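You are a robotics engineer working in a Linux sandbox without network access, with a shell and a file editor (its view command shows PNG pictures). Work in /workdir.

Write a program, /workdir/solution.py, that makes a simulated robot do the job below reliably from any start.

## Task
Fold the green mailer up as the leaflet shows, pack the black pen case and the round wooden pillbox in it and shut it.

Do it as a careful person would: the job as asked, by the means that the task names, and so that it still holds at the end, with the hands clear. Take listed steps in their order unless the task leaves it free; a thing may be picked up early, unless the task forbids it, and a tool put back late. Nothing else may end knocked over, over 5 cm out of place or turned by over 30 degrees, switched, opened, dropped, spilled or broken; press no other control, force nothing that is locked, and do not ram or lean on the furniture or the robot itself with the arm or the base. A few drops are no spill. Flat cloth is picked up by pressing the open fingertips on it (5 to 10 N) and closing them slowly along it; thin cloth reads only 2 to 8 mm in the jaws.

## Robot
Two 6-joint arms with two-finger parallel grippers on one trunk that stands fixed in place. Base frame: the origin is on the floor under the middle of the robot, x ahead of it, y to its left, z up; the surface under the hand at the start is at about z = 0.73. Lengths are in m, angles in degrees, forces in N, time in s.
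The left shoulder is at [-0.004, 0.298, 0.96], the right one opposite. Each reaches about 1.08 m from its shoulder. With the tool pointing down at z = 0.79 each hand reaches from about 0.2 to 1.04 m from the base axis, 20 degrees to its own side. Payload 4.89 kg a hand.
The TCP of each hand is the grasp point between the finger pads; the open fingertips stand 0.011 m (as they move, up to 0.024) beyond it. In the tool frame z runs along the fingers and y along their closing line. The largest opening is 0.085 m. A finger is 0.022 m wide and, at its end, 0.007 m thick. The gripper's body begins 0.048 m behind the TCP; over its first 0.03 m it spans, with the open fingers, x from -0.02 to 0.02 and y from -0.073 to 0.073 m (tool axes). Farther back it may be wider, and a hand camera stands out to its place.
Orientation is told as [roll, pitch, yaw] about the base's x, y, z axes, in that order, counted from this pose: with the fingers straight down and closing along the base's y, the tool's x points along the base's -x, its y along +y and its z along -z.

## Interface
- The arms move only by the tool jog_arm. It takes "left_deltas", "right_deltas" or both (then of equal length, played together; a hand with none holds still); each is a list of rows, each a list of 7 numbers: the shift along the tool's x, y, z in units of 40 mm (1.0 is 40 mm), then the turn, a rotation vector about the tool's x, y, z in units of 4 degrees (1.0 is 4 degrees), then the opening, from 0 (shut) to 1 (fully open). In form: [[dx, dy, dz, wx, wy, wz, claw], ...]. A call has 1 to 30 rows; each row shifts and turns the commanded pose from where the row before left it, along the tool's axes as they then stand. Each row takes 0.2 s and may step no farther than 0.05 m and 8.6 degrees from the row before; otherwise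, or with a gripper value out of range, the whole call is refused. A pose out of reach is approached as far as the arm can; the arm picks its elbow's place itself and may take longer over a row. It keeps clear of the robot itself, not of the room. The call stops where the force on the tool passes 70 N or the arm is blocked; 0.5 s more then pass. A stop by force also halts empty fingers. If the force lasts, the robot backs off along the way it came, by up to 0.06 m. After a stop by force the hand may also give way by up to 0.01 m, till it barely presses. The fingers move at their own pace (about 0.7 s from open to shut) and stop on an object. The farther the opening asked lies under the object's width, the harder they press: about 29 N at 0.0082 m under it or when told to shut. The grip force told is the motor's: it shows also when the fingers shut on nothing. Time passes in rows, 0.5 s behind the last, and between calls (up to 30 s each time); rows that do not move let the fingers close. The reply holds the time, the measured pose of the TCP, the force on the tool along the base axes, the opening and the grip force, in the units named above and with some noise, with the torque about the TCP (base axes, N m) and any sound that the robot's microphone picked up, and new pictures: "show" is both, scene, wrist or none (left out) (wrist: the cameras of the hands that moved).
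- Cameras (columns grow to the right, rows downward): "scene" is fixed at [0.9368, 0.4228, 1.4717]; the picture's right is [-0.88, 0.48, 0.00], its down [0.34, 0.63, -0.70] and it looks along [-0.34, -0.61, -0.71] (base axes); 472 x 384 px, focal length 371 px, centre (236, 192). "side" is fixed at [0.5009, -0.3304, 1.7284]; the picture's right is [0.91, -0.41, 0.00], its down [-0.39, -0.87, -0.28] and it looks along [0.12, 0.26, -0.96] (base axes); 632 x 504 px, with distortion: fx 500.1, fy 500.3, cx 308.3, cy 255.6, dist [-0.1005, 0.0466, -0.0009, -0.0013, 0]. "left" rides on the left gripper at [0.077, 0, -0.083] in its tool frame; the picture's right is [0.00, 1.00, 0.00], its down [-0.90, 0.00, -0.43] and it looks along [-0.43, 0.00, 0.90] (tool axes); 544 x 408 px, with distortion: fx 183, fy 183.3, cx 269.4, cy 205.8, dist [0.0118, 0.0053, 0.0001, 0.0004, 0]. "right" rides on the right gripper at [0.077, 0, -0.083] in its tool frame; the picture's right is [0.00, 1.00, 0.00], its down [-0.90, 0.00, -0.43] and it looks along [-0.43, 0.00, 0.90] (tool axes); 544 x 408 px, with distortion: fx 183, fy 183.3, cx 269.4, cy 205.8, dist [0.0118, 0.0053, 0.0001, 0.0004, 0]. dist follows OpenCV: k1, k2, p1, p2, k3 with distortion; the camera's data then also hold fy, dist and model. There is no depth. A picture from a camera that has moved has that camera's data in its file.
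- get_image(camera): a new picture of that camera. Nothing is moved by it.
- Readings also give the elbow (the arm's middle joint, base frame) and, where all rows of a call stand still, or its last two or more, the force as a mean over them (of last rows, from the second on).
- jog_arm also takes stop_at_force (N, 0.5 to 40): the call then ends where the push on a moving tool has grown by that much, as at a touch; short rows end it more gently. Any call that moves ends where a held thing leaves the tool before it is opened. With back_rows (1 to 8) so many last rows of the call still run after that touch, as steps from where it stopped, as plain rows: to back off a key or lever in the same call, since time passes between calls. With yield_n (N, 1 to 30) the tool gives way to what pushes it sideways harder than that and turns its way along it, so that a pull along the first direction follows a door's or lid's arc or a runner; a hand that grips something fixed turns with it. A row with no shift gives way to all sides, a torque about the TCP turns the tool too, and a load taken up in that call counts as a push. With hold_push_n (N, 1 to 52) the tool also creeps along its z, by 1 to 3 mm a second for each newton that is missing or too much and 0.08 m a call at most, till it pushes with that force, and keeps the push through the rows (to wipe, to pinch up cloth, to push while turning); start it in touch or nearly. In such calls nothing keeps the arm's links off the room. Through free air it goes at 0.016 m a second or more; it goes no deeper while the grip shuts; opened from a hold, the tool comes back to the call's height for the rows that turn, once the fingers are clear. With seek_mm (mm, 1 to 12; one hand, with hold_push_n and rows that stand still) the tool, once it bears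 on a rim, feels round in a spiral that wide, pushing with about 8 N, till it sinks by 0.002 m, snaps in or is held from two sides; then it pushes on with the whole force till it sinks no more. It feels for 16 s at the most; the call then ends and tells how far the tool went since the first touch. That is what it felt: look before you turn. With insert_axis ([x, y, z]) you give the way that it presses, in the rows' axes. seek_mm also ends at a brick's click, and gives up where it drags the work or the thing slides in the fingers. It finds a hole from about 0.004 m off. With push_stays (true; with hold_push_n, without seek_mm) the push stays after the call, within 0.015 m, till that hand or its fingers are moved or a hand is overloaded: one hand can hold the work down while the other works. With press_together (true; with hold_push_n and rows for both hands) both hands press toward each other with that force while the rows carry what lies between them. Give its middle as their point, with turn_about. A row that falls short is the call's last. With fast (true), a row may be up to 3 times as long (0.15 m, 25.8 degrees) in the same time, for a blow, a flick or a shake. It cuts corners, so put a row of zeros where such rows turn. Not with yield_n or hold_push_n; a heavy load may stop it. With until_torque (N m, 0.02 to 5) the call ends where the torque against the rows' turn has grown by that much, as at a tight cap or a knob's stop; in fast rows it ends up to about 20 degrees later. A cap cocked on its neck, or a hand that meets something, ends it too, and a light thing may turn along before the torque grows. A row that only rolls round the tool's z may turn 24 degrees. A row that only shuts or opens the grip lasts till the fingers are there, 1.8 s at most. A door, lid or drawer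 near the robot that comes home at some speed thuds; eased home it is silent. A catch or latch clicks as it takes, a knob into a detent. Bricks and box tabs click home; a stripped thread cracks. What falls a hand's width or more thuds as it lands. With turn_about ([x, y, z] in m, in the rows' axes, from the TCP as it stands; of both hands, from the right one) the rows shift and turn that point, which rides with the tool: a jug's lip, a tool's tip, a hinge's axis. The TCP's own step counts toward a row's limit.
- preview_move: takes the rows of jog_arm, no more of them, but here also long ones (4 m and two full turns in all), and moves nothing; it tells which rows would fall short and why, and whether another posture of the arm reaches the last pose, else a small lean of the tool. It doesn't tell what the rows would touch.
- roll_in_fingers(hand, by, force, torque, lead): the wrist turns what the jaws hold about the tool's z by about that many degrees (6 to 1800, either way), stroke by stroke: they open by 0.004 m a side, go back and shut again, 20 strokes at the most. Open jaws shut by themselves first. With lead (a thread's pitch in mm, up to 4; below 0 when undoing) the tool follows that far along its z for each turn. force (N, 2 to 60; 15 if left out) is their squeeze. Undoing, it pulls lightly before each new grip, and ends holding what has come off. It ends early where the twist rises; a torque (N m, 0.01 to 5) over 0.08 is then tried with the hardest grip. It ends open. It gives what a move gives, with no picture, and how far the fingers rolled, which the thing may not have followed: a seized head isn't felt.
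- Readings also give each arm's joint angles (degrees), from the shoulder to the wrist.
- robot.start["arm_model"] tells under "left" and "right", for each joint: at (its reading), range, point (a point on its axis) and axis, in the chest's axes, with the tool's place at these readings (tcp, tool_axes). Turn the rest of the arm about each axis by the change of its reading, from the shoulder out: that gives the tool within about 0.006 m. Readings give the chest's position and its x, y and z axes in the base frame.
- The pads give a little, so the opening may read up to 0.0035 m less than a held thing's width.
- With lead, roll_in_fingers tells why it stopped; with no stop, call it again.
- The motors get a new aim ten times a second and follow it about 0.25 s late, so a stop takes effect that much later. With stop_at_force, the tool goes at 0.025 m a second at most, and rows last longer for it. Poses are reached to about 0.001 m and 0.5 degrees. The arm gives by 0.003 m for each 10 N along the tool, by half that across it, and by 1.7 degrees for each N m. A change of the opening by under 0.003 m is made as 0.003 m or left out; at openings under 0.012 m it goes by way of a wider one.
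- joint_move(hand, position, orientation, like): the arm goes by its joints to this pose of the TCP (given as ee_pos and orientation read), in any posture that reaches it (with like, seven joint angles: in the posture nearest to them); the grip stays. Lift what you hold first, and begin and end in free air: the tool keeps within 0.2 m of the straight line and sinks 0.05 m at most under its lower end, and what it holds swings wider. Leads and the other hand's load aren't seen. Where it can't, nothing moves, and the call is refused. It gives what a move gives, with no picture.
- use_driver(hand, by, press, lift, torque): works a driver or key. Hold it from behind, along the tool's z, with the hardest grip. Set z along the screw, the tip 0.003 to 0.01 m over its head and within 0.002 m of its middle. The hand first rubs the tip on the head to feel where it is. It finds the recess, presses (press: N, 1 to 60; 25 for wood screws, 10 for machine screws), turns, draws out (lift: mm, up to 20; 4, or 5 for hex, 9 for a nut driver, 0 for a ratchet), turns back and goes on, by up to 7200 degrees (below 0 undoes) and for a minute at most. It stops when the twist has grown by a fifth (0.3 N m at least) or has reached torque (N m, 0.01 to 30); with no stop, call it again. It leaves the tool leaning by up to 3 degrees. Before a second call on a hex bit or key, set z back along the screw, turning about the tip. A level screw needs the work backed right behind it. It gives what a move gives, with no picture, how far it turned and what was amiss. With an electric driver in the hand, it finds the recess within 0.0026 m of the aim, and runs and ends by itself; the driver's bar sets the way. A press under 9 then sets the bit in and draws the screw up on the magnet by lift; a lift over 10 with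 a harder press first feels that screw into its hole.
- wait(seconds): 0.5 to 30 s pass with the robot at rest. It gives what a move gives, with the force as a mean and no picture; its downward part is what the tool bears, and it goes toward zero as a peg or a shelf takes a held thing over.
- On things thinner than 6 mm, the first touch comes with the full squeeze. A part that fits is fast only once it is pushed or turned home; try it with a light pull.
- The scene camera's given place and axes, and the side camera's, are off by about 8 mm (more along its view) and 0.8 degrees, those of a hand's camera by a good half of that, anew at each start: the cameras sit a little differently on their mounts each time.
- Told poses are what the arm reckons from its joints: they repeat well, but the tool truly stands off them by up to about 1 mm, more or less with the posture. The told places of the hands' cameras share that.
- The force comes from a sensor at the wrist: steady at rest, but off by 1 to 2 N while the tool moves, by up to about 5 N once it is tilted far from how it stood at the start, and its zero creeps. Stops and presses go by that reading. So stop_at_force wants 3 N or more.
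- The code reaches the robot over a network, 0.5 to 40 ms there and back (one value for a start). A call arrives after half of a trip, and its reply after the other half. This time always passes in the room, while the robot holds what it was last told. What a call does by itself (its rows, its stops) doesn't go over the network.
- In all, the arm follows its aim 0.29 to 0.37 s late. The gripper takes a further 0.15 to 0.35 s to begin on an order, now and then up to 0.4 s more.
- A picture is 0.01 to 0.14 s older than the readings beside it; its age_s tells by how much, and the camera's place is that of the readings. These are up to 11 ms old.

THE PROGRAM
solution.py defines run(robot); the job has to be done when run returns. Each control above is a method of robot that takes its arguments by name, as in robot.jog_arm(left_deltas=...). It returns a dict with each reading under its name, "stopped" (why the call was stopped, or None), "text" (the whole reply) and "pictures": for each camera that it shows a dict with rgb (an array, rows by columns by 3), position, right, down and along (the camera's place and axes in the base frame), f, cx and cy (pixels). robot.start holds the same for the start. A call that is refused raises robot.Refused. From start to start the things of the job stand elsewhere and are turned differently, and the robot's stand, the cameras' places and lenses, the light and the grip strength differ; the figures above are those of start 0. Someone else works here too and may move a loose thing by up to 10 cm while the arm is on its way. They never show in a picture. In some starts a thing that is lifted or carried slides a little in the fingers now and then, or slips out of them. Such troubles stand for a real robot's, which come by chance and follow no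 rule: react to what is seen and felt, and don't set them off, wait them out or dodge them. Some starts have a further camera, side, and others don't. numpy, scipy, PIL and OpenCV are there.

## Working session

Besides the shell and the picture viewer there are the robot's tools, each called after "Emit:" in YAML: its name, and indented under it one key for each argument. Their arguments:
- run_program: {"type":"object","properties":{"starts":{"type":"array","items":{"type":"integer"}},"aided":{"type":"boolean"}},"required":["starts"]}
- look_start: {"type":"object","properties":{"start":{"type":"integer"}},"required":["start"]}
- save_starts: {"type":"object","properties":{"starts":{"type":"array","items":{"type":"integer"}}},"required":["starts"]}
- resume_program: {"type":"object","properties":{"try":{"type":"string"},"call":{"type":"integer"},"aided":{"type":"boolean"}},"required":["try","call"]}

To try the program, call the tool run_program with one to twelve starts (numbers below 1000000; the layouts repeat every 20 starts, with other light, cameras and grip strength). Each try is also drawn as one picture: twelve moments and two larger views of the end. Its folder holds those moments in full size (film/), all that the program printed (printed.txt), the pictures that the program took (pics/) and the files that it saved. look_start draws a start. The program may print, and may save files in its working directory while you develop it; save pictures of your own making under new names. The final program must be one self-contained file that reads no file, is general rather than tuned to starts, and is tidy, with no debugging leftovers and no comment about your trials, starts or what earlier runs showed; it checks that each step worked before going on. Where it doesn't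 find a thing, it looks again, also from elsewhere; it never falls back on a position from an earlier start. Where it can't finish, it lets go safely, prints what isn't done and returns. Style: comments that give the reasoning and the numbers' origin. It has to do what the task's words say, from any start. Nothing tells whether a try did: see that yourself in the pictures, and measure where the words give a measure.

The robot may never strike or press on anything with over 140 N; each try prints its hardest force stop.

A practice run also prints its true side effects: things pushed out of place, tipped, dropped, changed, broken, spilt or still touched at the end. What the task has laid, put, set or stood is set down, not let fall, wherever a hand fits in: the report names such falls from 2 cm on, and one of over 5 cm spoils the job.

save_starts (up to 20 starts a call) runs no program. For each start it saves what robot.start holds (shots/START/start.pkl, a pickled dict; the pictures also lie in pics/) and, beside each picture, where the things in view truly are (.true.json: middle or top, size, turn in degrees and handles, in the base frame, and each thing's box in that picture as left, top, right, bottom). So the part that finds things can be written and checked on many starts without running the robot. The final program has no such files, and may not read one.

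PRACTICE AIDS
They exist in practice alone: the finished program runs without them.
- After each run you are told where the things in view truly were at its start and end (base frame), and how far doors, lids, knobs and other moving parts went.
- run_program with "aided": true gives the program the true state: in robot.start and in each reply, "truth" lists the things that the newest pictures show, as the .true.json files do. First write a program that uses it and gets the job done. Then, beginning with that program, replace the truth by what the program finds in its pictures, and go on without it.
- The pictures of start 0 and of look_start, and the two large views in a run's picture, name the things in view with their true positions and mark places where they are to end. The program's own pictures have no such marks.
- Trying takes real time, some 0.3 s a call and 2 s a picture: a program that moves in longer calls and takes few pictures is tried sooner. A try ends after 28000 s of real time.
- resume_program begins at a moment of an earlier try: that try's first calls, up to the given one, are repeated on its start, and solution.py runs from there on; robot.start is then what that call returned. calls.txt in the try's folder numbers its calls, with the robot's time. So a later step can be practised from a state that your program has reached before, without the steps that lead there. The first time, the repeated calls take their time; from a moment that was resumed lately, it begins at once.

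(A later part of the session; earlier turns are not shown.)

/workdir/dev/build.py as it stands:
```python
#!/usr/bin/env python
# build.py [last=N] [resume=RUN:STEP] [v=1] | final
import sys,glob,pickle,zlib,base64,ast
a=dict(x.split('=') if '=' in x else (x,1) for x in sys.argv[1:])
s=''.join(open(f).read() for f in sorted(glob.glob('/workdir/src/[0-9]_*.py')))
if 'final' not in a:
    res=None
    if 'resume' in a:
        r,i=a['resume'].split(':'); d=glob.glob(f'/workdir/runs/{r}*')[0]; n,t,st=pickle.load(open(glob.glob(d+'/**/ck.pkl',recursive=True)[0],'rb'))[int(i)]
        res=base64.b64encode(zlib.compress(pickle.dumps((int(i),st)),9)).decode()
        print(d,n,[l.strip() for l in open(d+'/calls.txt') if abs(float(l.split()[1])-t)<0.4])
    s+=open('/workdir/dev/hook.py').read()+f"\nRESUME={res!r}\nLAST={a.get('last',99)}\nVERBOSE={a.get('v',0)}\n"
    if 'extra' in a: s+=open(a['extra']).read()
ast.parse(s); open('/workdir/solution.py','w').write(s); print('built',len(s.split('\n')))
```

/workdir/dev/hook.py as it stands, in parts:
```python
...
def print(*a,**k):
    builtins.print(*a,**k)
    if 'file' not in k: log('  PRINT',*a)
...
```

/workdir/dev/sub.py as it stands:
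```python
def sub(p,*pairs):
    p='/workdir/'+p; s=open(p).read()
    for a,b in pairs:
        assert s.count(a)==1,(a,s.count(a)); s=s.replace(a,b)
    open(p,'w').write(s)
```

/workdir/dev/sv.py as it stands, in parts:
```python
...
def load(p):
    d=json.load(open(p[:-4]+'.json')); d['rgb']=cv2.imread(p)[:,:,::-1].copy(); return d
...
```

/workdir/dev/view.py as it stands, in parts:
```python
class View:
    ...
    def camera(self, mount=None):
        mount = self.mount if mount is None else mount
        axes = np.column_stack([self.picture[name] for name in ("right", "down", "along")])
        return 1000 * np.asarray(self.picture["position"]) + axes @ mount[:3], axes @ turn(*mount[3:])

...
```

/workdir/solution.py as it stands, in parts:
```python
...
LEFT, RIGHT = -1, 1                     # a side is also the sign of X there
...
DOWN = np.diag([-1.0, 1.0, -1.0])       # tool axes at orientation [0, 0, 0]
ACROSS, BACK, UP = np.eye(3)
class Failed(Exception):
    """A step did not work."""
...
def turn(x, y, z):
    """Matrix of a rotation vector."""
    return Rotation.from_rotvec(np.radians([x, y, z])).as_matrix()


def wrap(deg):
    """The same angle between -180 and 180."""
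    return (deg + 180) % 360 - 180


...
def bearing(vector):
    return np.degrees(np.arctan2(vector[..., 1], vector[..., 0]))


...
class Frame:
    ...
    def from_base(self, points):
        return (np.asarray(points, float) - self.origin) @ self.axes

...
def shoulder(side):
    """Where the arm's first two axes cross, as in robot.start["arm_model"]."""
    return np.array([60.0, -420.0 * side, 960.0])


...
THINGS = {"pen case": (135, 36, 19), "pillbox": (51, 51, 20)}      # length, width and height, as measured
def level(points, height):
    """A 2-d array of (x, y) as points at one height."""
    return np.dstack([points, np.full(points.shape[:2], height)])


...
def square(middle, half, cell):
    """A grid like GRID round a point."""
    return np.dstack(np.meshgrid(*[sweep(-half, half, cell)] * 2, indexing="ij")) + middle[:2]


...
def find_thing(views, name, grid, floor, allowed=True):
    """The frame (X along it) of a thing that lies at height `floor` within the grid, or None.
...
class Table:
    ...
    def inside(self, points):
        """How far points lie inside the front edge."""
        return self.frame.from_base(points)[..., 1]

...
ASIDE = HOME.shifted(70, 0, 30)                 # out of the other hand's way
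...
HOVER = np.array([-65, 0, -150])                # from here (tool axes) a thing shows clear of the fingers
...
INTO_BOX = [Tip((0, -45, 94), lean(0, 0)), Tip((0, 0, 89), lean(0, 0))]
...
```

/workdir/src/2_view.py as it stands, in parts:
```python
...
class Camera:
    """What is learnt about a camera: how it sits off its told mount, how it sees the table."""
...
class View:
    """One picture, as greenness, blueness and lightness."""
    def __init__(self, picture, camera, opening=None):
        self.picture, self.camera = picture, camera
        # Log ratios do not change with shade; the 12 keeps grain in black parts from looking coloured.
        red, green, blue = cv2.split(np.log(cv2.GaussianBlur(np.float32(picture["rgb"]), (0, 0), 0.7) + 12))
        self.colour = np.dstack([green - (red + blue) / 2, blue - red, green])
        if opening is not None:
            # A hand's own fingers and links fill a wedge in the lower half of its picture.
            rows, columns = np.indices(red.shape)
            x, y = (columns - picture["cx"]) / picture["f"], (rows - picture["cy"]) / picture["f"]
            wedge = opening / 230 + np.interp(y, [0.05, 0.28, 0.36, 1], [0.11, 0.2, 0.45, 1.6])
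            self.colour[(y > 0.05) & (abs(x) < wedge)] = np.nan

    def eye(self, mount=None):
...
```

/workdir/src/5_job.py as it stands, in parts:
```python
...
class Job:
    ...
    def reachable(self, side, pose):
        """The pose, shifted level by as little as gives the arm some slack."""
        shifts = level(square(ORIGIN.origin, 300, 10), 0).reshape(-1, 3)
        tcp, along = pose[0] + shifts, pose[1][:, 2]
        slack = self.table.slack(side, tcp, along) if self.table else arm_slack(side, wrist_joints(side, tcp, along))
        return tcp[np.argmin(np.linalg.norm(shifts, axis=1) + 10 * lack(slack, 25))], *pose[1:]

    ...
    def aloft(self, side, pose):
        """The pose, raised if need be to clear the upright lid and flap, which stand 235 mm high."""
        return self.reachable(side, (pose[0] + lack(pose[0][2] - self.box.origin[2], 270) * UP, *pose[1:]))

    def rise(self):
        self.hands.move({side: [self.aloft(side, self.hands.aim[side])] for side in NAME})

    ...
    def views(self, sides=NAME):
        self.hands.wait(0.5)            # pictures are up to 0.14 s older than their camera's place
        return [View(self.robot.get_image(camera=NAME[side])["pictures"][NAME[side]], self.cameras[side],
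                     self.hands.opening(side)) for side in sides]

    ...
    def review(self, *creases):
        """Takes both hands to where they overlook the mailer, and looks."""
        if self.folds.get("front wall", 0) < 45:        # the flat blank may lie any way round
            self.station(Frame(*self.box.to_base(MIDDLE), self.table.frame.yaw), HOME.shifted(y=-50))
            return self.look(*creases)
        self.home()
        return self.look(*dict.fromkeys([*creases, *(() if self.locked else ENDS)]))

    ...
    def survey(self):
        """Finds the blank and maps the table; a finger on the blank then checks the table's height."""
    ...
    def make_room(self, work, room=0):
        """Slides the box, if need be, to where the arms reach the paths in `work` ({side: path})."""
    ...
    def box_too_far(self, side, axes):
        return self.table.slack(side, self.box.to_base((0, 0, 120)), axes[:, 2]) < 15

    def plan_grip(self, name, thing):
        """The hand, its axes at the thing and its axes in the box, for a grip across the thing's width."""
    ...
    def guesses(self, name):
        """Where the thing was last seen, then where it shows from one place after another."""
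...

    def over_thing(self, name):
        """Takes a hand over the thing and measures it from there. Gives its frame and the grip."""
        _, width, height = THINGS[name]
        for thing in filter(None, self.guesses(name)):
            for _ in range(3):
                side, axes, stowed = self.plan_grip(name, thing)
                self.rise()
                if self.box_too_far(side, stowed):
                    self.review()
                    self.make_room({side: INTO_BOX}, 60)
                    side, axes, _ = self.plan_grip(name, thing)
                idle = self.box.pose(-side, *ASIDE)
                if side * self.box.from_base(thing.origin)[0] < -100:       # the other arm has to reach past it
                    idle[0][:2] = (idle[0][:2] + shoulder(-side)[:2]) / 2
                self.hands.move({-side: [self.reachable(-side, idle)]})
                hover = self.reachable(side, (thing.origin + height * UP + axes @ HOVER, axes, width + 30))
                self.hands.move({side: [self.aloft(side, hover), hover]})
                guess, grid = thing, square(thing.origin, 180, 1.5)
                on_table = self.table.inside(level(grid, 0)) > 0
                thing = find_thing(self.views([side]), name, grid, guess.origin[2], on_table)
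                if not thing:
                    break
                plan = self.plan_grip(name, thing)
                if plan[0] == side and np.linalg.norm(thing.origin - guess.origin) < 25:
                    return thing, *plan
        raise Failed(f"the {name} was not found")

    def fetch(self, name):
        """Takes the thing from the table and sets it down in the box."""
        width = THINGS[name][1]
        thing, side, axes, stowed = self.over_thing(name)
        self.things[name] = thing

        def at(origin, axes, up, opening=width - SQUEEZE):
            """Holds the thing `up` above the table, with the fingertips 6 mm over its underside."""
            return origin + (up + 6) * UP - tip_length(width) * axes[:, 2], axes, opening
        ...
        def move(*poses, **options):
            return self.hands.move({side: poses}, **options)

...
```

View /tmp/m.png

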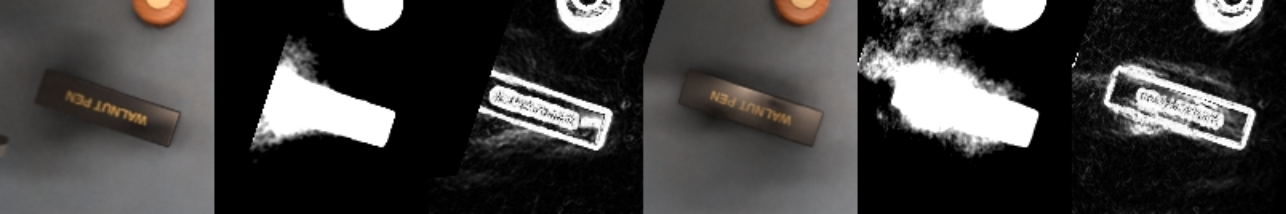

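```bash
cd /workdir && cp solution.py final_057.py && cp -r src src_bak_057 && python - <<'E'
exec(open('/workdir/dev/sub.py').read())
sub('src/2_view.py',('''            # A hand's own fingers and links fill a wedge in the lower half of its picture.
''','''            # A hand's own fingers and links fill a wedge in the lower half of its picture, but for
            # the gap between them. The fingertips are 115 mm from the camera.
'''),('''            self.colour[(y > 0.05) & (abs(x) < wedge)] = np.nan
''','''            between = (y < 0.5) & (abs(x) < opening / 230 - 0.1)
            self.colour[(y > 0.05) & (abs(x) < wedge) & ~between] = np.nan
'''))
s=open('src/5_job.py').read()
a=s.index('    def over_thing(self'); b=s.index('    def fetch(self')
sub('src/5_job.py',(s[a:b],'''    def hover(self, name, thing):
        """Takes a hand to where it sees the thing and can come straight down on it. Gives the grip."""
        _, width, height = THINGS[name]
        side, axes, stowed = self.plan_grip(name, thing)
        self.rise()
        if self.box_too_far(side, stowed):
            self.review()
            self.make_room({side: INTO_BOX}, 60)
            side, axes, stowed = self.plan_grip(name, thing)
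        idle = self.box.pose(-side, *ASIDE)
        if side * self.box.from_base(thing.origin)[0] < -100:       # the other arm has to reach past it
            idle[0][:2] = (idle[0][:2] + shoulder(-side)[:2]) / 2
        self.hands.move({-side: [self.reachable(-side, idle)]})
        pose = self.reachable(side, (thing.origin + height * UP + axes @ HOVER, axes, width + 30))
        # Turning by way of the last joint's middle never crosses its stop.
        midway = (pose[0] + self.hands.aim[side][0]) / 2
        neutral = midway, turn(0, 0, bearing(midway - shoulder(side))) @ DOWN, width + 30
        self.hands.move({side: [self.aloft(side, neutral), self.aloft(side, pose), pose]})
        return side, axes, stowed

    def over_thing(self, name):
        """Measures the thing from close by, following it if it has been moved. Gives its frame and the grip."""
        for thing in filter(None, self.guesses(name)):
            for _ in range(3):
                side, axes, stowed = self.hover(name, thing)
                guess, grid = thing, square(thing.origin, 180, 1.5)
                on_table = self.table.inside(level(grid, 0)) > 0
                thing = find_thing(self.views([side]), name, grid, guess.origin[2], on_table)
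                if not thing:
                    break
                # The grip was planned with 15 mm of slack, so it serves for a thing that near the guess.
                turned = wrap(2 * (thing.yaw - guess.yaw)) / 2
                if np.linalg.norm(thing.origin - guess.origin) < 15 and abs(turned) < 10:
                    return thing, side, turn(0, 0, turned) @ axes, stowed
        raise Failed(f"the {name} was not found")

'''))
E
cat > /tmp/p10.py <<'E'
import sys; sys.argv=['x']
exec(open('/workdir/dev/sv.py').read().split("if __name__")[0])
d='/workdir/runs/057_start309'; views,cams,box=survey(d)
for n in (302,313,324,340,351,362):
    F=find_thing([View(load(f'{d}/pics/{n}_right.png'),cams[RIGHT],66)],'pen case',square(np.array([842,-389]),180,1.5),730); print(n,F and F.place)
# the mask on pictures with various openings
ims=[]
def show(p,o):
    v=View(load(p),Camera(),o); im=cv2.convertScaleAbs(v.picture['rgb'][:,:,::-1].copy(),alpha=1.5); c=cv2.findContours(np.uint8(np.isnan(v.colour[...,0])),cv2.RETR_LIST,cv2.CHAIN_APPROX_SIMPLE)[0]
    cv2.drawContours(im,c,-1,(0,0,255),1); ims.append(im[190:380,140:400])
show(f'{d}/pics/302_right.png',66); show(f'{d}/pics/388_right.png',81)
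for s in (301,302,303,304,306,307,308,310): show(f'/workdir/runs/057_start{s}/pics/000_left.png',85) if os.path.exists(f'/workdir/runs/057_start{s}/pics/000_left.png') else show(glob.glob(f'/workdir/shots/{s%20}/**/*left.png',recursive=True)[0],85)
cv2.imwrite('/tmp/m.png',np.vstack([np.hstack(ims[:5]),np.hstack(ims[5:])]))
E
python /tmp/p10.py
```

```text
302 [ 843.5 -389.    72. ]
313 [ 842.  -387.5   72. ]
324 [ 843.5 -389.    72. ]
340 [ 843.5 -389.    72. ]
351 [ 842.  -387.5   72. ]
362 [ 843.5 -389.    72. ]
```

View /tmp/m.png

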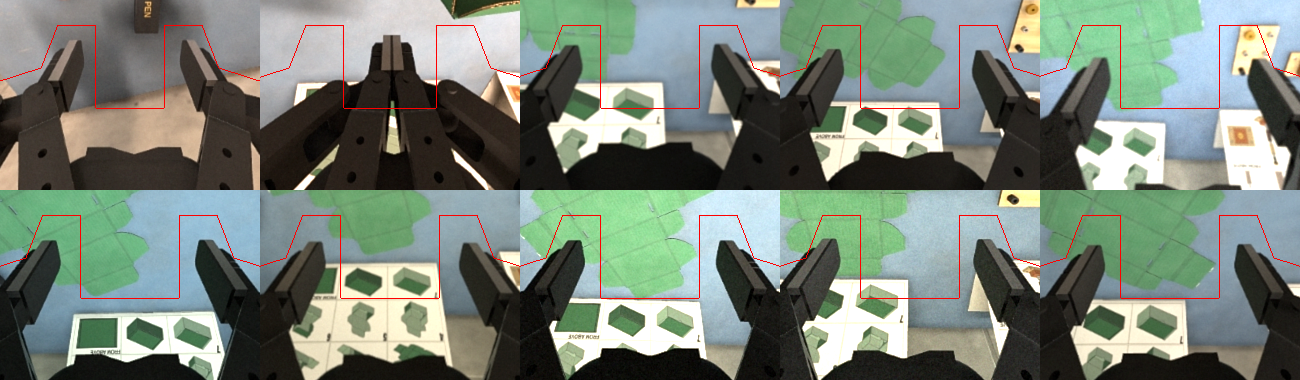

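```bash
cd /workdir && python dev/dry.py dev/ck/ | grep -E 'edge|FAIL|^  (9|10|11):' | awk '/edge/{printf "\n%s",$1;next}{printf " |%s",$0}' | grep '|' | sed 's/  */ /g' | cut -c1-200; echo ---; timeout 470 python dev/mc.py 300 100
```

```text
---
359:138 edge 386 wall 837 t=521
  9: (267, 100, -15) rik:-24@[547, 527] rstraight:-13@[587, 537]
379:138 edge 386 wall 837 t=510
  10: lstraight:-2@[547, 527]
388:127 edge 495 wall 583 t=446
  9: wall:2@[587, 536]
```

```bash
cd /workdir && python dev/build.py final && awk 'length>118' solution.py | wc -l && cp solution.py final_058.py
```

```text
built 1618
0
```

Emit:
run_program:
  starts: [309]

```text
start 309: the program ran to its end; ended at 689 s after 364 calls; force stops 0; side effects: none; picture: runs/058_start309/film.png
truly, at the start (base frame, m): green mailer middle [0.7, -0.048, 0.731], turned -90.0 degrees; black pen case middle [0.842, -0.389, 0.739], turned -108.0 degrees; green mailer inside top [0.704, -0.048, 0.733], turned -90.0 degrees; round wooden pillbox middle [0.737, -0.339, 0.74], turned -105.0 degrees; green mailer left front ear middle [0.613, 0.067, 0.731], turned to -0.0 degrees (shut 90.0, open 0.0); green mailer front wall middle [0.612, -0.048, 0.731], turned to 0.0 degrees (shut 90.0, open 0.0); green mailer left outer wall middle [0.701, 0.078, 0.731], turned to -0.0 degrees (shut 90.0, open 0.0); green mailer right inner wall middle [0.7, -0.245, 0.731], turned to 0.0 degrees (shut 90.0, open 0.0); green mailer left wall top middle [0.701, 0.114, 0.731], turned to 0.0 degrees (shut 90.0, open 0.0); green mailer left inner wall middle [0.701, 0.149, 0.731], turned to 0.0 degrees (shut 90.0, open 0.0); green mailer right wall top middle [0.7, -0.21, 0.731], turned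 to 0.0 degrees (shut 90.0, open 0.0); green mailer right front ear middle [0.612, -0.163, 0.731], turned to -0.0 degrees (shut 90.0, open 0.0); green mailer right outer wall middle [0.7, -0.174, 0.731], turned to -0.0 degrees (shut 90.0, open 0.0); green mailer left back ear middle [0.788, 0.067, 0.731], turned to 0.0 degrees (shut 90.0, open 0.0); green mailer back wall middle [0.79, -0.048, 0.731], turned to -0.0 degrees (shut 90.0, open 0.0); green mailer right back ear middle [0.788, -0.163, 0.731], turned to 0.0 degrees (shut 90.0, open 0.0)
truly, at the end (base frame, m): green mailer middle [0.674, 0.002, 0.731], turned -73.0 degrees; black pen case middle [0.709, 0.013, 0.742], turned -73.0 degrees; green mailer inside top [0.678, 0.004, 0.733], turned -73.0 degrees; round wooden pillbox middle [0.658, -0.002, 0.743], turned -73.0 degrees; green mailer right wall top middle [0.7, -0.084, 0.796], turned to 92.8 degrees (shut 90.0, open 0.0); green mailer left wall top middle [0.648, 0.089, 0.796], turned to 92.1 degrees (shut 90.0, open 0.0); green mailer right back ear middle [0.73, -0.075, 0.762], turned to 89.5 degrees (shut 90.0, open 0.0); green mailer left back ear middle [0.678, 0.098, 0.762], turned to 89.5 degrees (shut 90.0, open 0.0); green mailer right lid wing middle [0.699, -0.076, 0.77], turned to 89.1 degrees (shut 90.0, open 0.0); green mailer right outer wall middle [0.701, -0.087, 0.764], turned to 89.6 degrees (shut 90.0, open 0.0); green mailer left lid wing middle [0.651, 0.082, 0.77], turned to 89.1 degrees (shut 90.0, open 0.0); green mailer left outer wall middle [0.647, 0.092, 0.764], turned to 89.6 degrees (shut 90.0, open 0.0); green mailer right inner wall middle [0.699, -0.08, 0.764], turned to 86.6 degrees (shut 90.0, open 0.0);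 green mailer left inner wall middle [0.649, 0.085, 0.764], turned to 87.3 degrees (shut 90.0, open 0.0); green mailer right front ear middle [0.67, -0.093, 0.763], turned to 89.5 degrees (shut 90.0, open 0.0); green mailer left front ear middle [0.618, 0.079, 0.763], turned to 89.5 degrees (shut 90.0, open 0.0)
truly, parts that move: green mailer left front ear turns from 90 (shut) to 0 (open) degrees: -0 at the start, -19.4 to 166 on the way, 89.5 at the end; green mailer front wall turns from 90 (shut) to 0 (open) degrees: 0 at the start, 0 to 145 on the way, 89.2 at the end; green mailer left outer wall turns from 90 (shut) to 0 (open) degrees: -0 at the start, -0.5 to 90.6 on the way, 89.6 at the end; green mailer right inner wall turns from 90 (shut) to 0 (open) degrees: 0 at the start, 0 to 110.7 on the way, 86.6 at the end; green mailer left wall top turns from 90 (shut) to 0 (open) degrees: 0 at the start, -0.2 to 93.4 on the way, 92.1 at the end; green mailer left inner wall turns from 90 (shut) to 0 (open) degrees: 0 at the start, 0 to 123.5 on the way, 87.3 at the end; green mailer right wall top turns from 90 (shut) to 0 (open) degrees: 0 at the start, 0 to 98.9 on the way, 92.8 at the end; green mailer right front ear turns from 90 (shut) to 0 (open) degrees: -0 at the start, -19.4 to 165 on the way, 89.5 at the end
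The mailer is folded, packed and shut.
```

```bash
cd /workdir && for r in 058_start309 057_start307; do grep get_image runs/$r/calls.txt | awk '$2>400{printf "%s@%.0f ",$1,$2}'; echo; done; sed -n '257,290p' runs/058_start309/calls.txt | awk '{printf "%s:%s:%s ",$1,$2,substr($4,1,1)}'
```

```text
211@423 212@423 218@433 225@444 226@444 232@453 242@474 243@474 249@484 259@505 260@505 266@514 279@543 280@543 285@549 297@575 298@575 302@580 309@594 317@608 318@608 322@614 329@626 341@647 342@647 346@653 353@663 363@689 364@689 
211@409 212@409 218@418 228@439 229@439 235@448 245@469 246@469 252@478 265@505 266@505 271@511 283@538 284@538 288@544 295@557 303@571 304@571 308@577 315@589 327@610 328@610 332@616 339@627 349@652 350@652 
257:504.0:j 258:505.0:w 259:505.1:g 260:505.1:g 261:507.6:j 262:509.6:j 263:511.7:j 264:512.9:j 265:514.0:w 266:514.0:g 267:515.0:j 268:518.1:j 269:519.6:j 270:521.6:j 271:523.5:j 272:526.8:j 273:530.3:w 274:533.0:j 275:536.2:j 276:539.7:j 277:541.5:j 278:542.6:w 279:542.6:g 280:542.6:g 281:544.0:j 282:545.1:j 283:548.3:j 284:549.4:w 285:549.4:g 286:554.0:j 287:555.7:j 288:557.7:j 289:561.8:j 290:565.0:j 
```

Emit:
run_program:
  starts: [400,405,412,413,414,415,416,417,418,419]

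```text
start 400: the program ran to its end; ended at 667 s after 366 calls; force stops 0; side effects: none; picture: runs/059_start400/film.png
truly, at the start (base frame, m): green mailer middle [0.566, -0.071, 0.731], turned -107.0 degrees; black pen case middle [0.668, -0.344, 0.739], turned -121.0 degrees; green mailer inside top [0.57, -0.072, 0.733], turned -107.0 degrees; round wooden pillbox middle [0.546, -0.381, 0.74], turned -49.0 degrees; green mailer left back ear middle [0.683, 0.014, 0.731], turned to 0.0 degrees (shut 90.0, open 0.0); green mailer left outer wall middle [0.603, 0.05, 0.731], turned to -0.0 degrees (shut 90.0, open 0.0); green mailer left wall top middle [0.613, 0.084, 0.731], turned to 0.0 degrees (shut 90.0, open 0.0); green mailer left inner wall middle [0.623, 0.118, 0.731], turned to 0.0 degrees (shut 90.0, open 0.0); green mailer left front ear middle [0.516, 0.065, 0.731], turned to -0.0 degrees (shut 90.0, open 0.0); green mailer left lid wing middle [0.766, -0.021, 0.731], turned to 0.0 degrees (shut 90.0, open 0.0); green mailer back wall middle [0.651, -0.097, 0.731], turned to -0.0 degrees (shut 90.0, open 0.0); green mailer lid middle [0.735, -0.122, 0.731], turned to -0.0 degrees (shut 90.0, open 0.0); green mailer front wall middle [0.481, -0.045, 0.731], turned to 0.0 degrees (shut 90.0, open 0.0); green mailer right inner wall middle [0.509, -0.259, 0.731], turned to 0.0 degrees (shut 90.0, open 0.0); green mailer right back ear middle [0.616, -0.206, 0.731], turned to 0.0 degrees (shut 90.0, open 0.0); green mailer right wall top middle [0.519, -0.225, 0.731], turned to 0.0 degrees (shut 90.0, open 0.0)
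truly, at the end (base frame, m): green mailer middle [0.548, 0.018, 0.731], turned -75.0 degrees; black pen case middle [0.583, 0.029, 0.742], turned -75.0 degrees; green mailer inside top [0.551, 0.019, 0.733], turned -75.0 degrees; round wooden pillbox middle [0.532, 0.017, 0.743], turned -19.0 degrees; green mailer right wall top middle [0.571, -0.069, 0.796], turned to 93.2 degrees (shut 90.0, open 0.0); green mailer left wall top middle [0.524, 0.105, 0.796], turned to 92.8 degrees (shut 90.0, open 0.0); green mailer right back ear middle [0.601, -0.061, 0.762], turned to 89.5 degrees (shut 90.0, open 0.0); green mailer left back ear middle [0.554, 0.113, 0.762], turned to 89.5 degrees (shut 90.0, open 0.0); green mailer right lid wing middle [0.57, -0.061, 0.77], turned to 89.1 degrees (shut 90.0, open 0.0); green mailer left lid wing middle [0.527, 0.098, 0.77], turned to 89.1 degrees (shut 90.0, open 0.0); green mailer right outer wall middle [0.572, -0.072, 0.764], turned to 89.6 degrees (shut 90.0, open 0.0); green mailer left outer wall middle [0.523, 0.109, 0.764], turned to 89.6 degrees (shut 90.0, open 0.0); green mailer right inner wall middle [0.57, -0.065, 0.764], turned to 86.2 degrees (shut 90.0, open 0.0); green mailer left inner wall middle [0.525, 0.102, 0.764], turned to 86.6 degrees (shut 90.0, open 0.0); green mailer left front ear middle [0.494, 0.097, 0.763], turned to 89.5 degrees (shut 90.0, open 0.0); green mailer right front ear middle [0.54, -0.077, 0.763], turned to 89.5 degrees (shut 90.0, open 0.0)
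truly, parts that move: green mailer left back ear turns from 90 (shut) to 0 (open) degrees: 0 at the start, -18.6 to 162.7 on the way, 89.5 at the end; green mailer left outer wall turns from 90 (shut) to 0 (open) degrees: -0 at the start, -0.4 to 90.6 on the way, 89.6 at the end; green mailer left wall top turns from 90 (shut) to 0 (open) degrees: 0 at the start, -0.3 to 94.2 on the way, 92.8 at the end; green mailer left inner wall turns from 90 (shut) to 0 (open) degrees: 0 at the start, 0 to 123.3 on the way, 86.6 at the end; green mailer left front ear turns from 90 (shut) to 0 (open) degrees: -0 at the start, -20.4 to 166.2 on the way, 89.5 at the end; green mailer left lid wing turns from 90 (shut) to 0 (open) degrees: 0 at the start, 0 to 158.4 on the way, 89.1 at the end; green mailer back wall turns from 90 (shut) to 0 (open) degrees: -0 at the start, -0 to 144.4 on the way, 91.2 at the end; green mailer lid turns from 90 (shut) to 0 (open) degrees: -0 at the start, -38.2 to 91.2 on the way, 91.2 at the end
The mailer is folded, packed and shut.

start 405: the program ran to its end; ended at 612 s after 328 calls; force stops 0; side effects: none; picture: runs/059_start405/film.png
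truly, at the start (base frame, m): green mailer middle [0.612, -0.078, 0.731], turned -101.0 degrees; black pen case middle [0.65, -0.495, 0.739], turned -54.0 degrees; green mailer inside top [0.616, -0.079, 0.733], turned -101.0 degrees; round wooden pillbox middle [0.71, -0.34, 0.74], turned -108.0 degrees; green mailer left wall top middle [0.644, 0.081, 0.731], turned to 0.0 degrees (shut 90.0, open 0.0); green mailer left inner wall middle [0.651, 0.115, 0.731], turned to 0.0 degrees (shut 90.0, open 0.0); green mailer left outer wall middle [0.637, 0.046, 0.731], turned to -0.0 degrees (shut 90.0, open 0.0); green mailer left front ear middle [0.549, 0.052, 0.731], turned to -0.0 degrees (shut 90.0, open 0.0); green mailer left back ear middle [0.721, 0.018, 0.731], turned to 0.0 degrees (shut 90.0, open 0.0); green mailer right inner wall middle [0.574, -0.271, 0.731], turned to 0.0 degrees (shut 90.0, open 0.0); green mailer front wall middle [0.525, -0.061, 0.731], turned to 0.0 degrees (shut 90.0, open 0.0); green mailer left lid wing middle [0.806, -0.008, 0.731], turned to 0.0 degrees (shut 90.0, open 0.0); green mailer back wall middle [0.7, -0.095, 0.731], turned to -0.0 degrees (shut 90.0, open 0.0); green mailer right wall top middle [0.581, -0.237, 0.731], turned to 0.0 degrees (shut 90.0, open 0.0); green mailer right outer wall middle [0.588, -0.202, 0.731], turned to -0.0 degrees (shut 90.0, open 0.0); knurled brass nut middle [0.64, 0.345, 0.745], turned -90.0 degrees
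truly, at the end (base frame, m): green mailer middle [0.598, -0.072, 0.731], turned -90.0 degrees; black pen case middle [0.634, -0.071, 0.742], turned -90.0 degrees; green mailer inside top [0.602, -0.072, 0.733], turned -90.0 degrees; round wooden pillbox middle [0.582, -0.071, 0.743], turned -78.0 degrees; green mailer left wall top middle [0.598, 0.018, 0.797], turned to 88.8 degrees (shut 90.0, open 0.0); green mailer right wall top middle [0.597, -0.162, 0.796], turned to 93.5 degrees (shut 90.0, open 0.0); green mailer right back ear middle [0.628, -0.162, 0.762], turned to 89.5 degrees (shut 90.0, open 0.0); green mailer left back ear middle [0.629, 0.018, 0.762], turned to 89.5 degrees (shut 90.0, open 0.0); green mailer right lid wing middle [0.598, -0.155, 0.77], turned to 89.1 degrees (shut 90.0, open 0.0); green mailer left lid wing middle [0.599, 0.01, 0.77], turned to 89.1 degrees (shut 90.0, open 0.0); green mailer right outer wall middle [0.597, -0.166, 0.764], turned to 89.6 degrees (shut 90.0, open 0.0); green mailer left outer wall middle [0.598, 0.021, 0.764], turned to 89.6 degrees (shut 90.0, open 0.0); green mailer left inner wall middle [0.598, 0.014, 0.765], turned to 90.6 degrees (shut 90.0, open 0.0); green mailer right inner wall middle [0.597, -0.159, 0.764], turned to 85.8 degrees (shut 90.0, open 0.0); green mailer left front ear middle [0.567, 0.018, 0.763], turned to 89.5 degrees (shut 90.0, open 0.0); green mailer right front ear middle [0.565, -0.162, 0.763], turned to 89.5 degrees (shut 90.0, open 0.0)
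truly, parts that move: green mailer left wall top turns from 90 (shut) to 0 (open) degrees: 0 at the start, -0.2 to 89.4 on the way, 88.8 at the end; green mailer left inner wall turns from 90 (shut) to 0 (open) degrees: 0 at the start, 0 to 122.8 on the way, 90.6 at the end; green mailer left outer wall turns from 90 (shut) to 0 (open) degrees: -0 at the start, -0 to 90.5 on the way, 89.6 at the end; green mailer left front ear turns from 90 (shut) to 0 (open) degrees: -0 at the start, -23.7 to 167.4 on the way, 89.5 at the end; green mailer left back ear turns from 90 (shut) to 0 (open) degrees: 0 at the start, -21.5 to 161.9 on the way, 89.5 at the end; green mailer right inner wall turns from 90 (shut) to 0 (open) degrees: 0 at the start, 0 to 117 on the way, 85.8 at the end; green mailer front wall turns from 90 (shut) to 0 (open) degrees: 0 at the start, 0 to 146.6 on the way, 89.2 at the end; green mailer left lid wing turns from 90 (shut) to 0 (open) degrees: 0 at the start, 0 to 158.4 on the way, 89.1 at the end
Trying again: the pillbox is not between the fingers.
The mailer is folded, packed and shut.

start 412: the program ran to its end; ended at 605 s after 311 calls; force stops 0; side effects: none; picture: runs/059_start412/film.png
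truly, at the start (base frame, m): green mailer middle [0.686, 0.01, 0.731], turned -73.0 degrees; black pen case middle [0.626, -0.337, 0.739], turned 101.0 degrees; green mailer inside top [0.69, 0.011, 0.733], turned -73.0 degrees; round wooden pillbox middle [0.77, -0.306, 0.74], turned 10.0 degrees; green mailer left front ear middle [0.568, 0.093, 0.731], turned to -0.0 degrees (shut 90.0, open 0.0); green mailer left inner wall middle [0.627, 0.198, 0.731], turned to 0.0 degrees (shut 90.0, open 0.0); green mailer left wall top middle [0.637, 0.164, 0.731], turned to 0.0 degrees (shut 90.0, open 0.0); green mailer left outer wall middle [0.648, 0.13, 0.731], turned to -0.0 degrees (shut 90.0, open 0.0); green mailer right front ear middle [0.637, -0.126, 0.731], turned to -0.0 degrees (shut 90.0, open 0.0); green mailer front wall middle [0.601, -0.017, 0.731], turned to 0.0 degrees (shut 90.0, open 0.0); green mailer left back ear middle [0.735, 0.146, 0.731], turned to 0.0 degrees (shut 90.0, open 0.0); green mailer right inner wall middle [0.745, -0.178, 0.731], turned to 0.0 degrees (shut 90.0, open 0.0); green mailer right wall top middle [0.734, -0.144, 0.731], turned to 0.0 degrees (shut 90.0, open 0.0); green mailer right outer wall middle [0.724, -0.11, 0.731], turned to -0.0 degrees (shut 90.0, open 0.0); knurled brass nut middle [0.69, 0.395, 0.745], turned -90.0 degrees; green mailer back wall middle [0.771, 0.037, 0.731], turned to -0.0 degrees (shut 90.0, open 0.0)
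truly, at the end (base frame, m): green mailer middle [0.64, 0.005, 0.731], turned -89.0 degrees; black pen case middle [0.675, 0.005, 0.742], turned 91.0 degrees; green mailer inside top [0.644, 0.005, 0.733], turned -89.0 degrees; round wooden pillbox middle [0.624, 0.005, 0.743], turned 40.0 degrees; green mailer left wall top middle [0.638, 0.095, 0.797], turned to 88.2 degrees (shut 90.0, open 0.0); green mailer right wall top middle [0.641, -0.086, 0.796], turned to 93.3 degrees (shut 90.0, open 0.0); green mailer left back ear middle [0.669, 0.095, 0.762], turned to 89.5 degrees (shut 90.0, open 0.0); green mailer left lid wing middle [0.639, 0.087, 0.77], turned to 89.2 degrees (shut 90.0, open 0.0); green mailer left outer wall middle [0.638, 0.098, 0.764], turned to 89.6 degrees (shut 90.0, open 0.0); green mailer right back ear middle [0.672, -0.085, 0.762], turned to 89.5 degrees (shut 90.0, open 0.0); green mailer right lid wing middle [0.642, -0.078, 0.77], turned to 89.1 degrees (shut 90.0, open 0.0); green mailer left inner wall middle [0.638, 0.091, 0.765], turned to 91.2 degrees (shut 90.0, open 0.0); green mailer right outer wall middle [0.642, -0.089, 0.764], turned to 89.6 degrees (shut 90.0, open 0.0); green mailer right inner wall middle [0.641, -0.082, 0.764], turned to 86.1 degrees (shut 90.0, open 0.0); green mailer left front ear middle [0.606, 0.094, 0.763], turned to 89.5 degrees (shut 90.0, open 0.0); green mailer right front ear middle [0.61, -0.086, 0.763], turned to 89.5 degrees (shut 90.0, open 0.0)
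truly, parts that move: green mailer left front ear turns from 90 (shut) to 0 (open) degrees: -0 at the start, -19.7 to 166.8 on the way, 89.5 at the end; green mailer left inner wall turns from 90 (shut) to 0 (open) degrees: 0 at the start, 0 to 122.8 on the way, 91.2 at the end; green mailer left wall top turns from 90 (shut) to 0 (open) degrees: 0 at the start, -0.3 to 88.6 on the way, 88.2 at the end; green mailer left outer wall turns from 90 (shut) to 0 (open) degrees: -0 at the start, -0.4 to 90.5 on the way, 89.6 at the end; green mailer right front ear turns from 90 (shut) to 0 (open) degrees: -0 at the start, -19.7 to 166 on the way, 89.5 at the end; green mailer front wall turns from 90 (shut) to 0 (open) degrees: 0 at the start, 0 to 145.1 on the way, 89.2 at the end; green mailer left back ear turns from 90 (shut) to 0 (open) degrees: 0 at the start, -19.7 to 162.2 on the way, 89.5 at the end; green mailer right inner wall turns from 90 (shut) to 0 (open) degrees: 0 at the start, 0 to 111 on the way, 86.1 at the end
The mailer is folded, packed and shut.

start 413: the program ran to its end; ended at 649 s after 351 calls; force stops 0; side effects: none; picture: runs/059_start413/film.png
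truly, at the start (base frame, m): green mailer middle [0.545, -0.043, 0.731], turned -90.0 degrees; black pen case middle [0.693, -0.341, 0.739], turned -120.0 degrees; green mailer inside top [0.549, -0.043, 0.733], turned -90.0 degrees; round wooden pillbox middle [0.553, -0.364, 0.74], turned -63.0 degrees; green mailer left back ear middle [0.634, 0.071, 0.731], turned to 0.0 degrees (shut 90.0, open 0.0); green mailer back wall middle [0.635, -0.044, 0.731], turned to -0.0 degrees (shut 90.0, open 0.0); green mailer left lid wing middle [0.723, 0.062, 0.731], turned to 0.0 degrees (shut 90.0, open 0.0); green mailer lid middle [0.722, -0.044, 0.731], turned to -0.0 degrees (shut 90.0, open 0.0); green mailer left outer wall middle [0.546, 0.083, 0.731], turned to -0.0 degrees (shut 90.0, open 0.0); green mailer left wall top middle [0.546, 0.119, 0.731], turned to 0.0 degrees (shut 90.0, open 0.0); green mailer left inner wall middle [0.547, 0.154, 0.731], turned to 0.0 degrees (shut 90.0, open 0.0); green mailer tuck flap middle [0.806, -0.045, 0.731], turned to -0.0 degrees (shut 90.0, open 0.0); green mailer right back ear middle [0.632, -0.159, 0.731], turned to 0.0 degrees (shut 90.0, open 0.0); green mailer left front ear middle [0.459, 0.072, 0.731], turned to -0.0 degrees (shut 90.0, open 0.0); green mailer right lid wing middle [0.721, -0.151, 0.731], turned to 0.0 degrees (shut 90.0, open 0.0); green mailer front wall middle [0.457, -0.043, 0.731], turned to -0.0 degrees (shut 90.0, open 0.0)
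truly, at the end (base frame, m): green mailer middle [0.54, 0.009, 0.731], turned -77.0 degrees; black pen case middle [0.574, 0.02, 0.742], turned -78.0 degrees; green mailer inside top [0.544, 0.01, 0.733], turned -77.0 degrees; round wooden pillbox middle [0.524, 0.008, 0.743], turned -37.0 degrees; green mailer right wall top middle [0.559, -0.079, 0.796], turned to 93.0 degrees (shut 90.0, open 0.0); green mailer left wall top middle [0.52, 0.097, 0.797], turned to 89.4 degrees (shut 90.0, open 0.0); green mailer right back ear middle [0.589, -0.073, 0.762], turned to 89.5 degrees (shut 90.0, open 0.0); green mailer left back ear middle [0.55, 0.103, 0.762], turned to 89.5 degrees (shut 90.0, open 0.0); green mailer right lid wing middle [0.559, -0.071, 0.77], turned to 90.2 degrees (shut 90.0, open 0.0); green mailer left lid wing middle [0.523, 0.089, 0.77], turned to 89.1 degrees (shut 90.0, open 0.0); green mailer right outer wall middle [0.56, -0.083, 0.764], turned to 89.6 degrees (shut 90.0, open 0.0); green mailer left outer wall middle [0.519, 0.1, 0.764], turned to 89.6 degrees (shut 90.0, open 0.0); green mailer right inner wall middle [0.558, -0.076, 0.764], turned to 86.4 degrees (shut 90.0, open 0.0); green mailer left inner wall middle [0.521, 0.093, 0.765], turned to 90.0 degrees (shut 90.0, open 0.0); green mailer right front ear middle [0.528, -0.086, 0.763], turned to 89.5 degrees (shut 90.0, open 0.0); green mailer left front ear middle [0.489, 0.09, 0.763], turned to 89.7 degrees (shut 90.0, open 0.0)
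truly, parts that move: green mailer left back ear turns from 90 (shut) to 0 (open) degrees: 0 at the start, -19.3 to 161.5 on the way, 89.5 at the end; green mailer back wall turns from 90 (shut) to 0 (open) degrees: -0 at the start, -0 to 144.7 on the way, 91.2 at the end; green mailer left lid wing turns from 90 (shut) to 0 (open) degrees: 0 at the start, 0 to 157.8 on the way, 89.1 at the end; green mailer lid turns from 90 (shut) to 0 (open) degrees: -0 at the start, -37.4 to 91.3 on the way, 91.2 at the end; green mailer left outer wall turns from 90 (shut) to 0 (open) degrees: -0 at the start, -1.2 to 90.5 on the way, 89.6 at the end; green mailer left wall top turns from 90 (shut) to 0 (open) degrees: 0 at the start, -0.3 to 89.6 on the way, 89.4 at the end; green mailer left inner wall turns from 90 (shut) to 0 (open) degrees: 0 at the start, 0 to 122.9 on the way, 90 at the end; green mailer tuck flap turns from 90 (shut) to 0 (open) degrees: -0 at the start, -0 to 115.8 on the way, 88.4 at the end
Trying again: the pen case is not in the box.
The mailer is folded, packed and shut.

start 414: the program ran to its end; ended at 644 s after 335 calls; force stops 0; side effects: none; picture: runs/059_start414/film.png
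truly, at the start (base frame, m): green mailer middle [0.694, -0.112, 0.731], turned -3.0 degrees; black pen case middle [0.644, -0.308, 0.739], turned 159.0 degrees; green mailer inside top [0.694, -0.108, 0.733], turned -3.0 degrees; round wooden pillbox middle [0.567, -0.422, 0.74], turned -51.0 degrees; green mailer left lid wing middle [0.596, 0.069, 0.731], turned to 0.0 degrees (shut 90.0, open 0.0); green mailer lid middle [0.702, 0.064, 0.731], turned to -0.0 degrees (shut 90.0, open 0.0); green mailer back wall middle [0.698, -0.023, 0.731], turned to -0.0 degrees (shut 90.0, open 0.0); green mailer left back ear middle [0.583, -0.019, 0.731], turned to 0.0 degrees (shut 90.0, open 0.0); green mailer tuck flap middle [0.706, 0.148, 0.731], turned to -0.0 degrees (shut 90.0, open 0.0); green mailer right lid wing middle [0.808, 0.06, 0.731], turned to 0.0 degrees (shut 90.0, open 0.0); green mailer left outer wall middle [0.568, -0.106, 0.731], turned to -0.0 degrees (shut 90.0, open 0.0); green mailer right back ear middle [0.813, -0.03, 0.731], turned to 0.0 degrees (shut 90.0, open 0.0); green mailer left wall top middle [0.532, -0.104, 0.731], turned to 0.0 degrees (shut 90.0, open 0.0); green mailer left inner wall middle [0.497, -0.103, 0.731], turned to 0.0 degrees (shut 90.0, open 0.0); green mailer right outer wall middle [0.82, -0.118, 0.731], turned to -0.0 degrees (shut 90.0, open 0.0); green mailer left front ear middle [0.575, -0.194, 0.731], turned to -0.0 degrees (shut 90.0, open 0.0)
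truly, at the end (base frame, m): green mailer middle [0.529, -0.002, 0.731], turned -91.0 degrees; black pen case middle [0.565, 0.001, 0.742], turned -91.0 degrees; green mailer inside top [0.533, -0.002, 0.733], turned -91.0 degrees; round wooden pillbox middle [0.512, 0.001, 0.743], turned -7.0 degrees; green mailer right wall top middle [0.527, -0.092, 0.796], turned to 93.2 degrees (shut 90.0, open 0.0); green mailer left wall top middle [0.53, 0.088, 0.796], turned to 93.0 degrees (shut 90.0, open 0.0); green mailer right back ear middle [0.558, -0.092, 0.762], turned to 89.5 degrees (shut 90.0, open 0.0); green mailer left back ear middle [0.561, 0.088, 0.762], turned to 89.5 degrees (shut 90.0, open 0.0); green mailer right lid wing middle [0.528, -0.084, 0.77], turned to 89.1 degrees (shut 90.0, open 0.0); green mailer left lid wing middle [0.531, 0.081, 0.77], turned to 89.1 degrees (shut 90.0, open 0.0); green mailer right outer wall middle [0.527, -0.095, 0.764], turned to 89.6 degrees (shut 90.0, open 0.0); green mailer left outer wall middle [0.53, 0.092, 0.764], turned to 89.6 degrees (shut 90.0, open 0.0); green mailer right inner wall middle [0.527, -0.088, 0.764], turned to 86.2 degrees (shut 90.0, open 0.0); green mailer left inner wall middle [0.53, 0.085, 0.764], turned to 86.4 degrees (shut 90.0, open 0.0); green mailer left front ear middle [0.498, 0.089, 0.763], turned to 89.6 degrees (shut 90.0, open 0.0); green mailer right front ear middle [0.495, -0.091, 0.763], turned to 89.5 degrees (shut 90.0, open 0.0)
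truly, parts that move: green mailer left lid wing turns from 90 (shut) to 0 (open) degrees: 0 at the start, 0 to 156.5 on the way, 89.1 at the end; green mailer lid turns from 90 (shut) to 0 (open) degrees: -0 at the start, -38.5 to 91.3 on the way, 91.2 at the end; green mailer back wall turns from 90 (shut) to 0 (open) degrees: -0 at the start, -0 to 144.8 on the way, 91.2 at the end; green mailer left back ear turns from 90 (shut) to 0 (open) degrees: 0 at the start, -19.7 to 160.3 on the way, 89.5 at the end; green mailer tuck flap turns from 90 (shut) to 0 (open) degrees: -0 at the start, -0 to 116.7 on the way, 88.4 at the end; green mailer right lid wing turns from 90 (shut) to 0 (open) degrees: 0 at the start, 0 to 160.7 on the way, 89.1 at the end; green mailer left outer wall turns from 90 (shut) to 0 (open) degrees: -0 at the start, -0.6 to 90.6 on the way, 89.6 at the end; green mailer right back ear turns from 90 (shut) to 0 (open) degrees: 0 at the start, -19.7 to 154.2 on the way, 89.5 at the end
The mailer is folded, packed and shut.

start 415: the program ran to its end; ended at 615 s after 323 calls; force stops 0; side effects: none; picture: runs/059_start415/film.png
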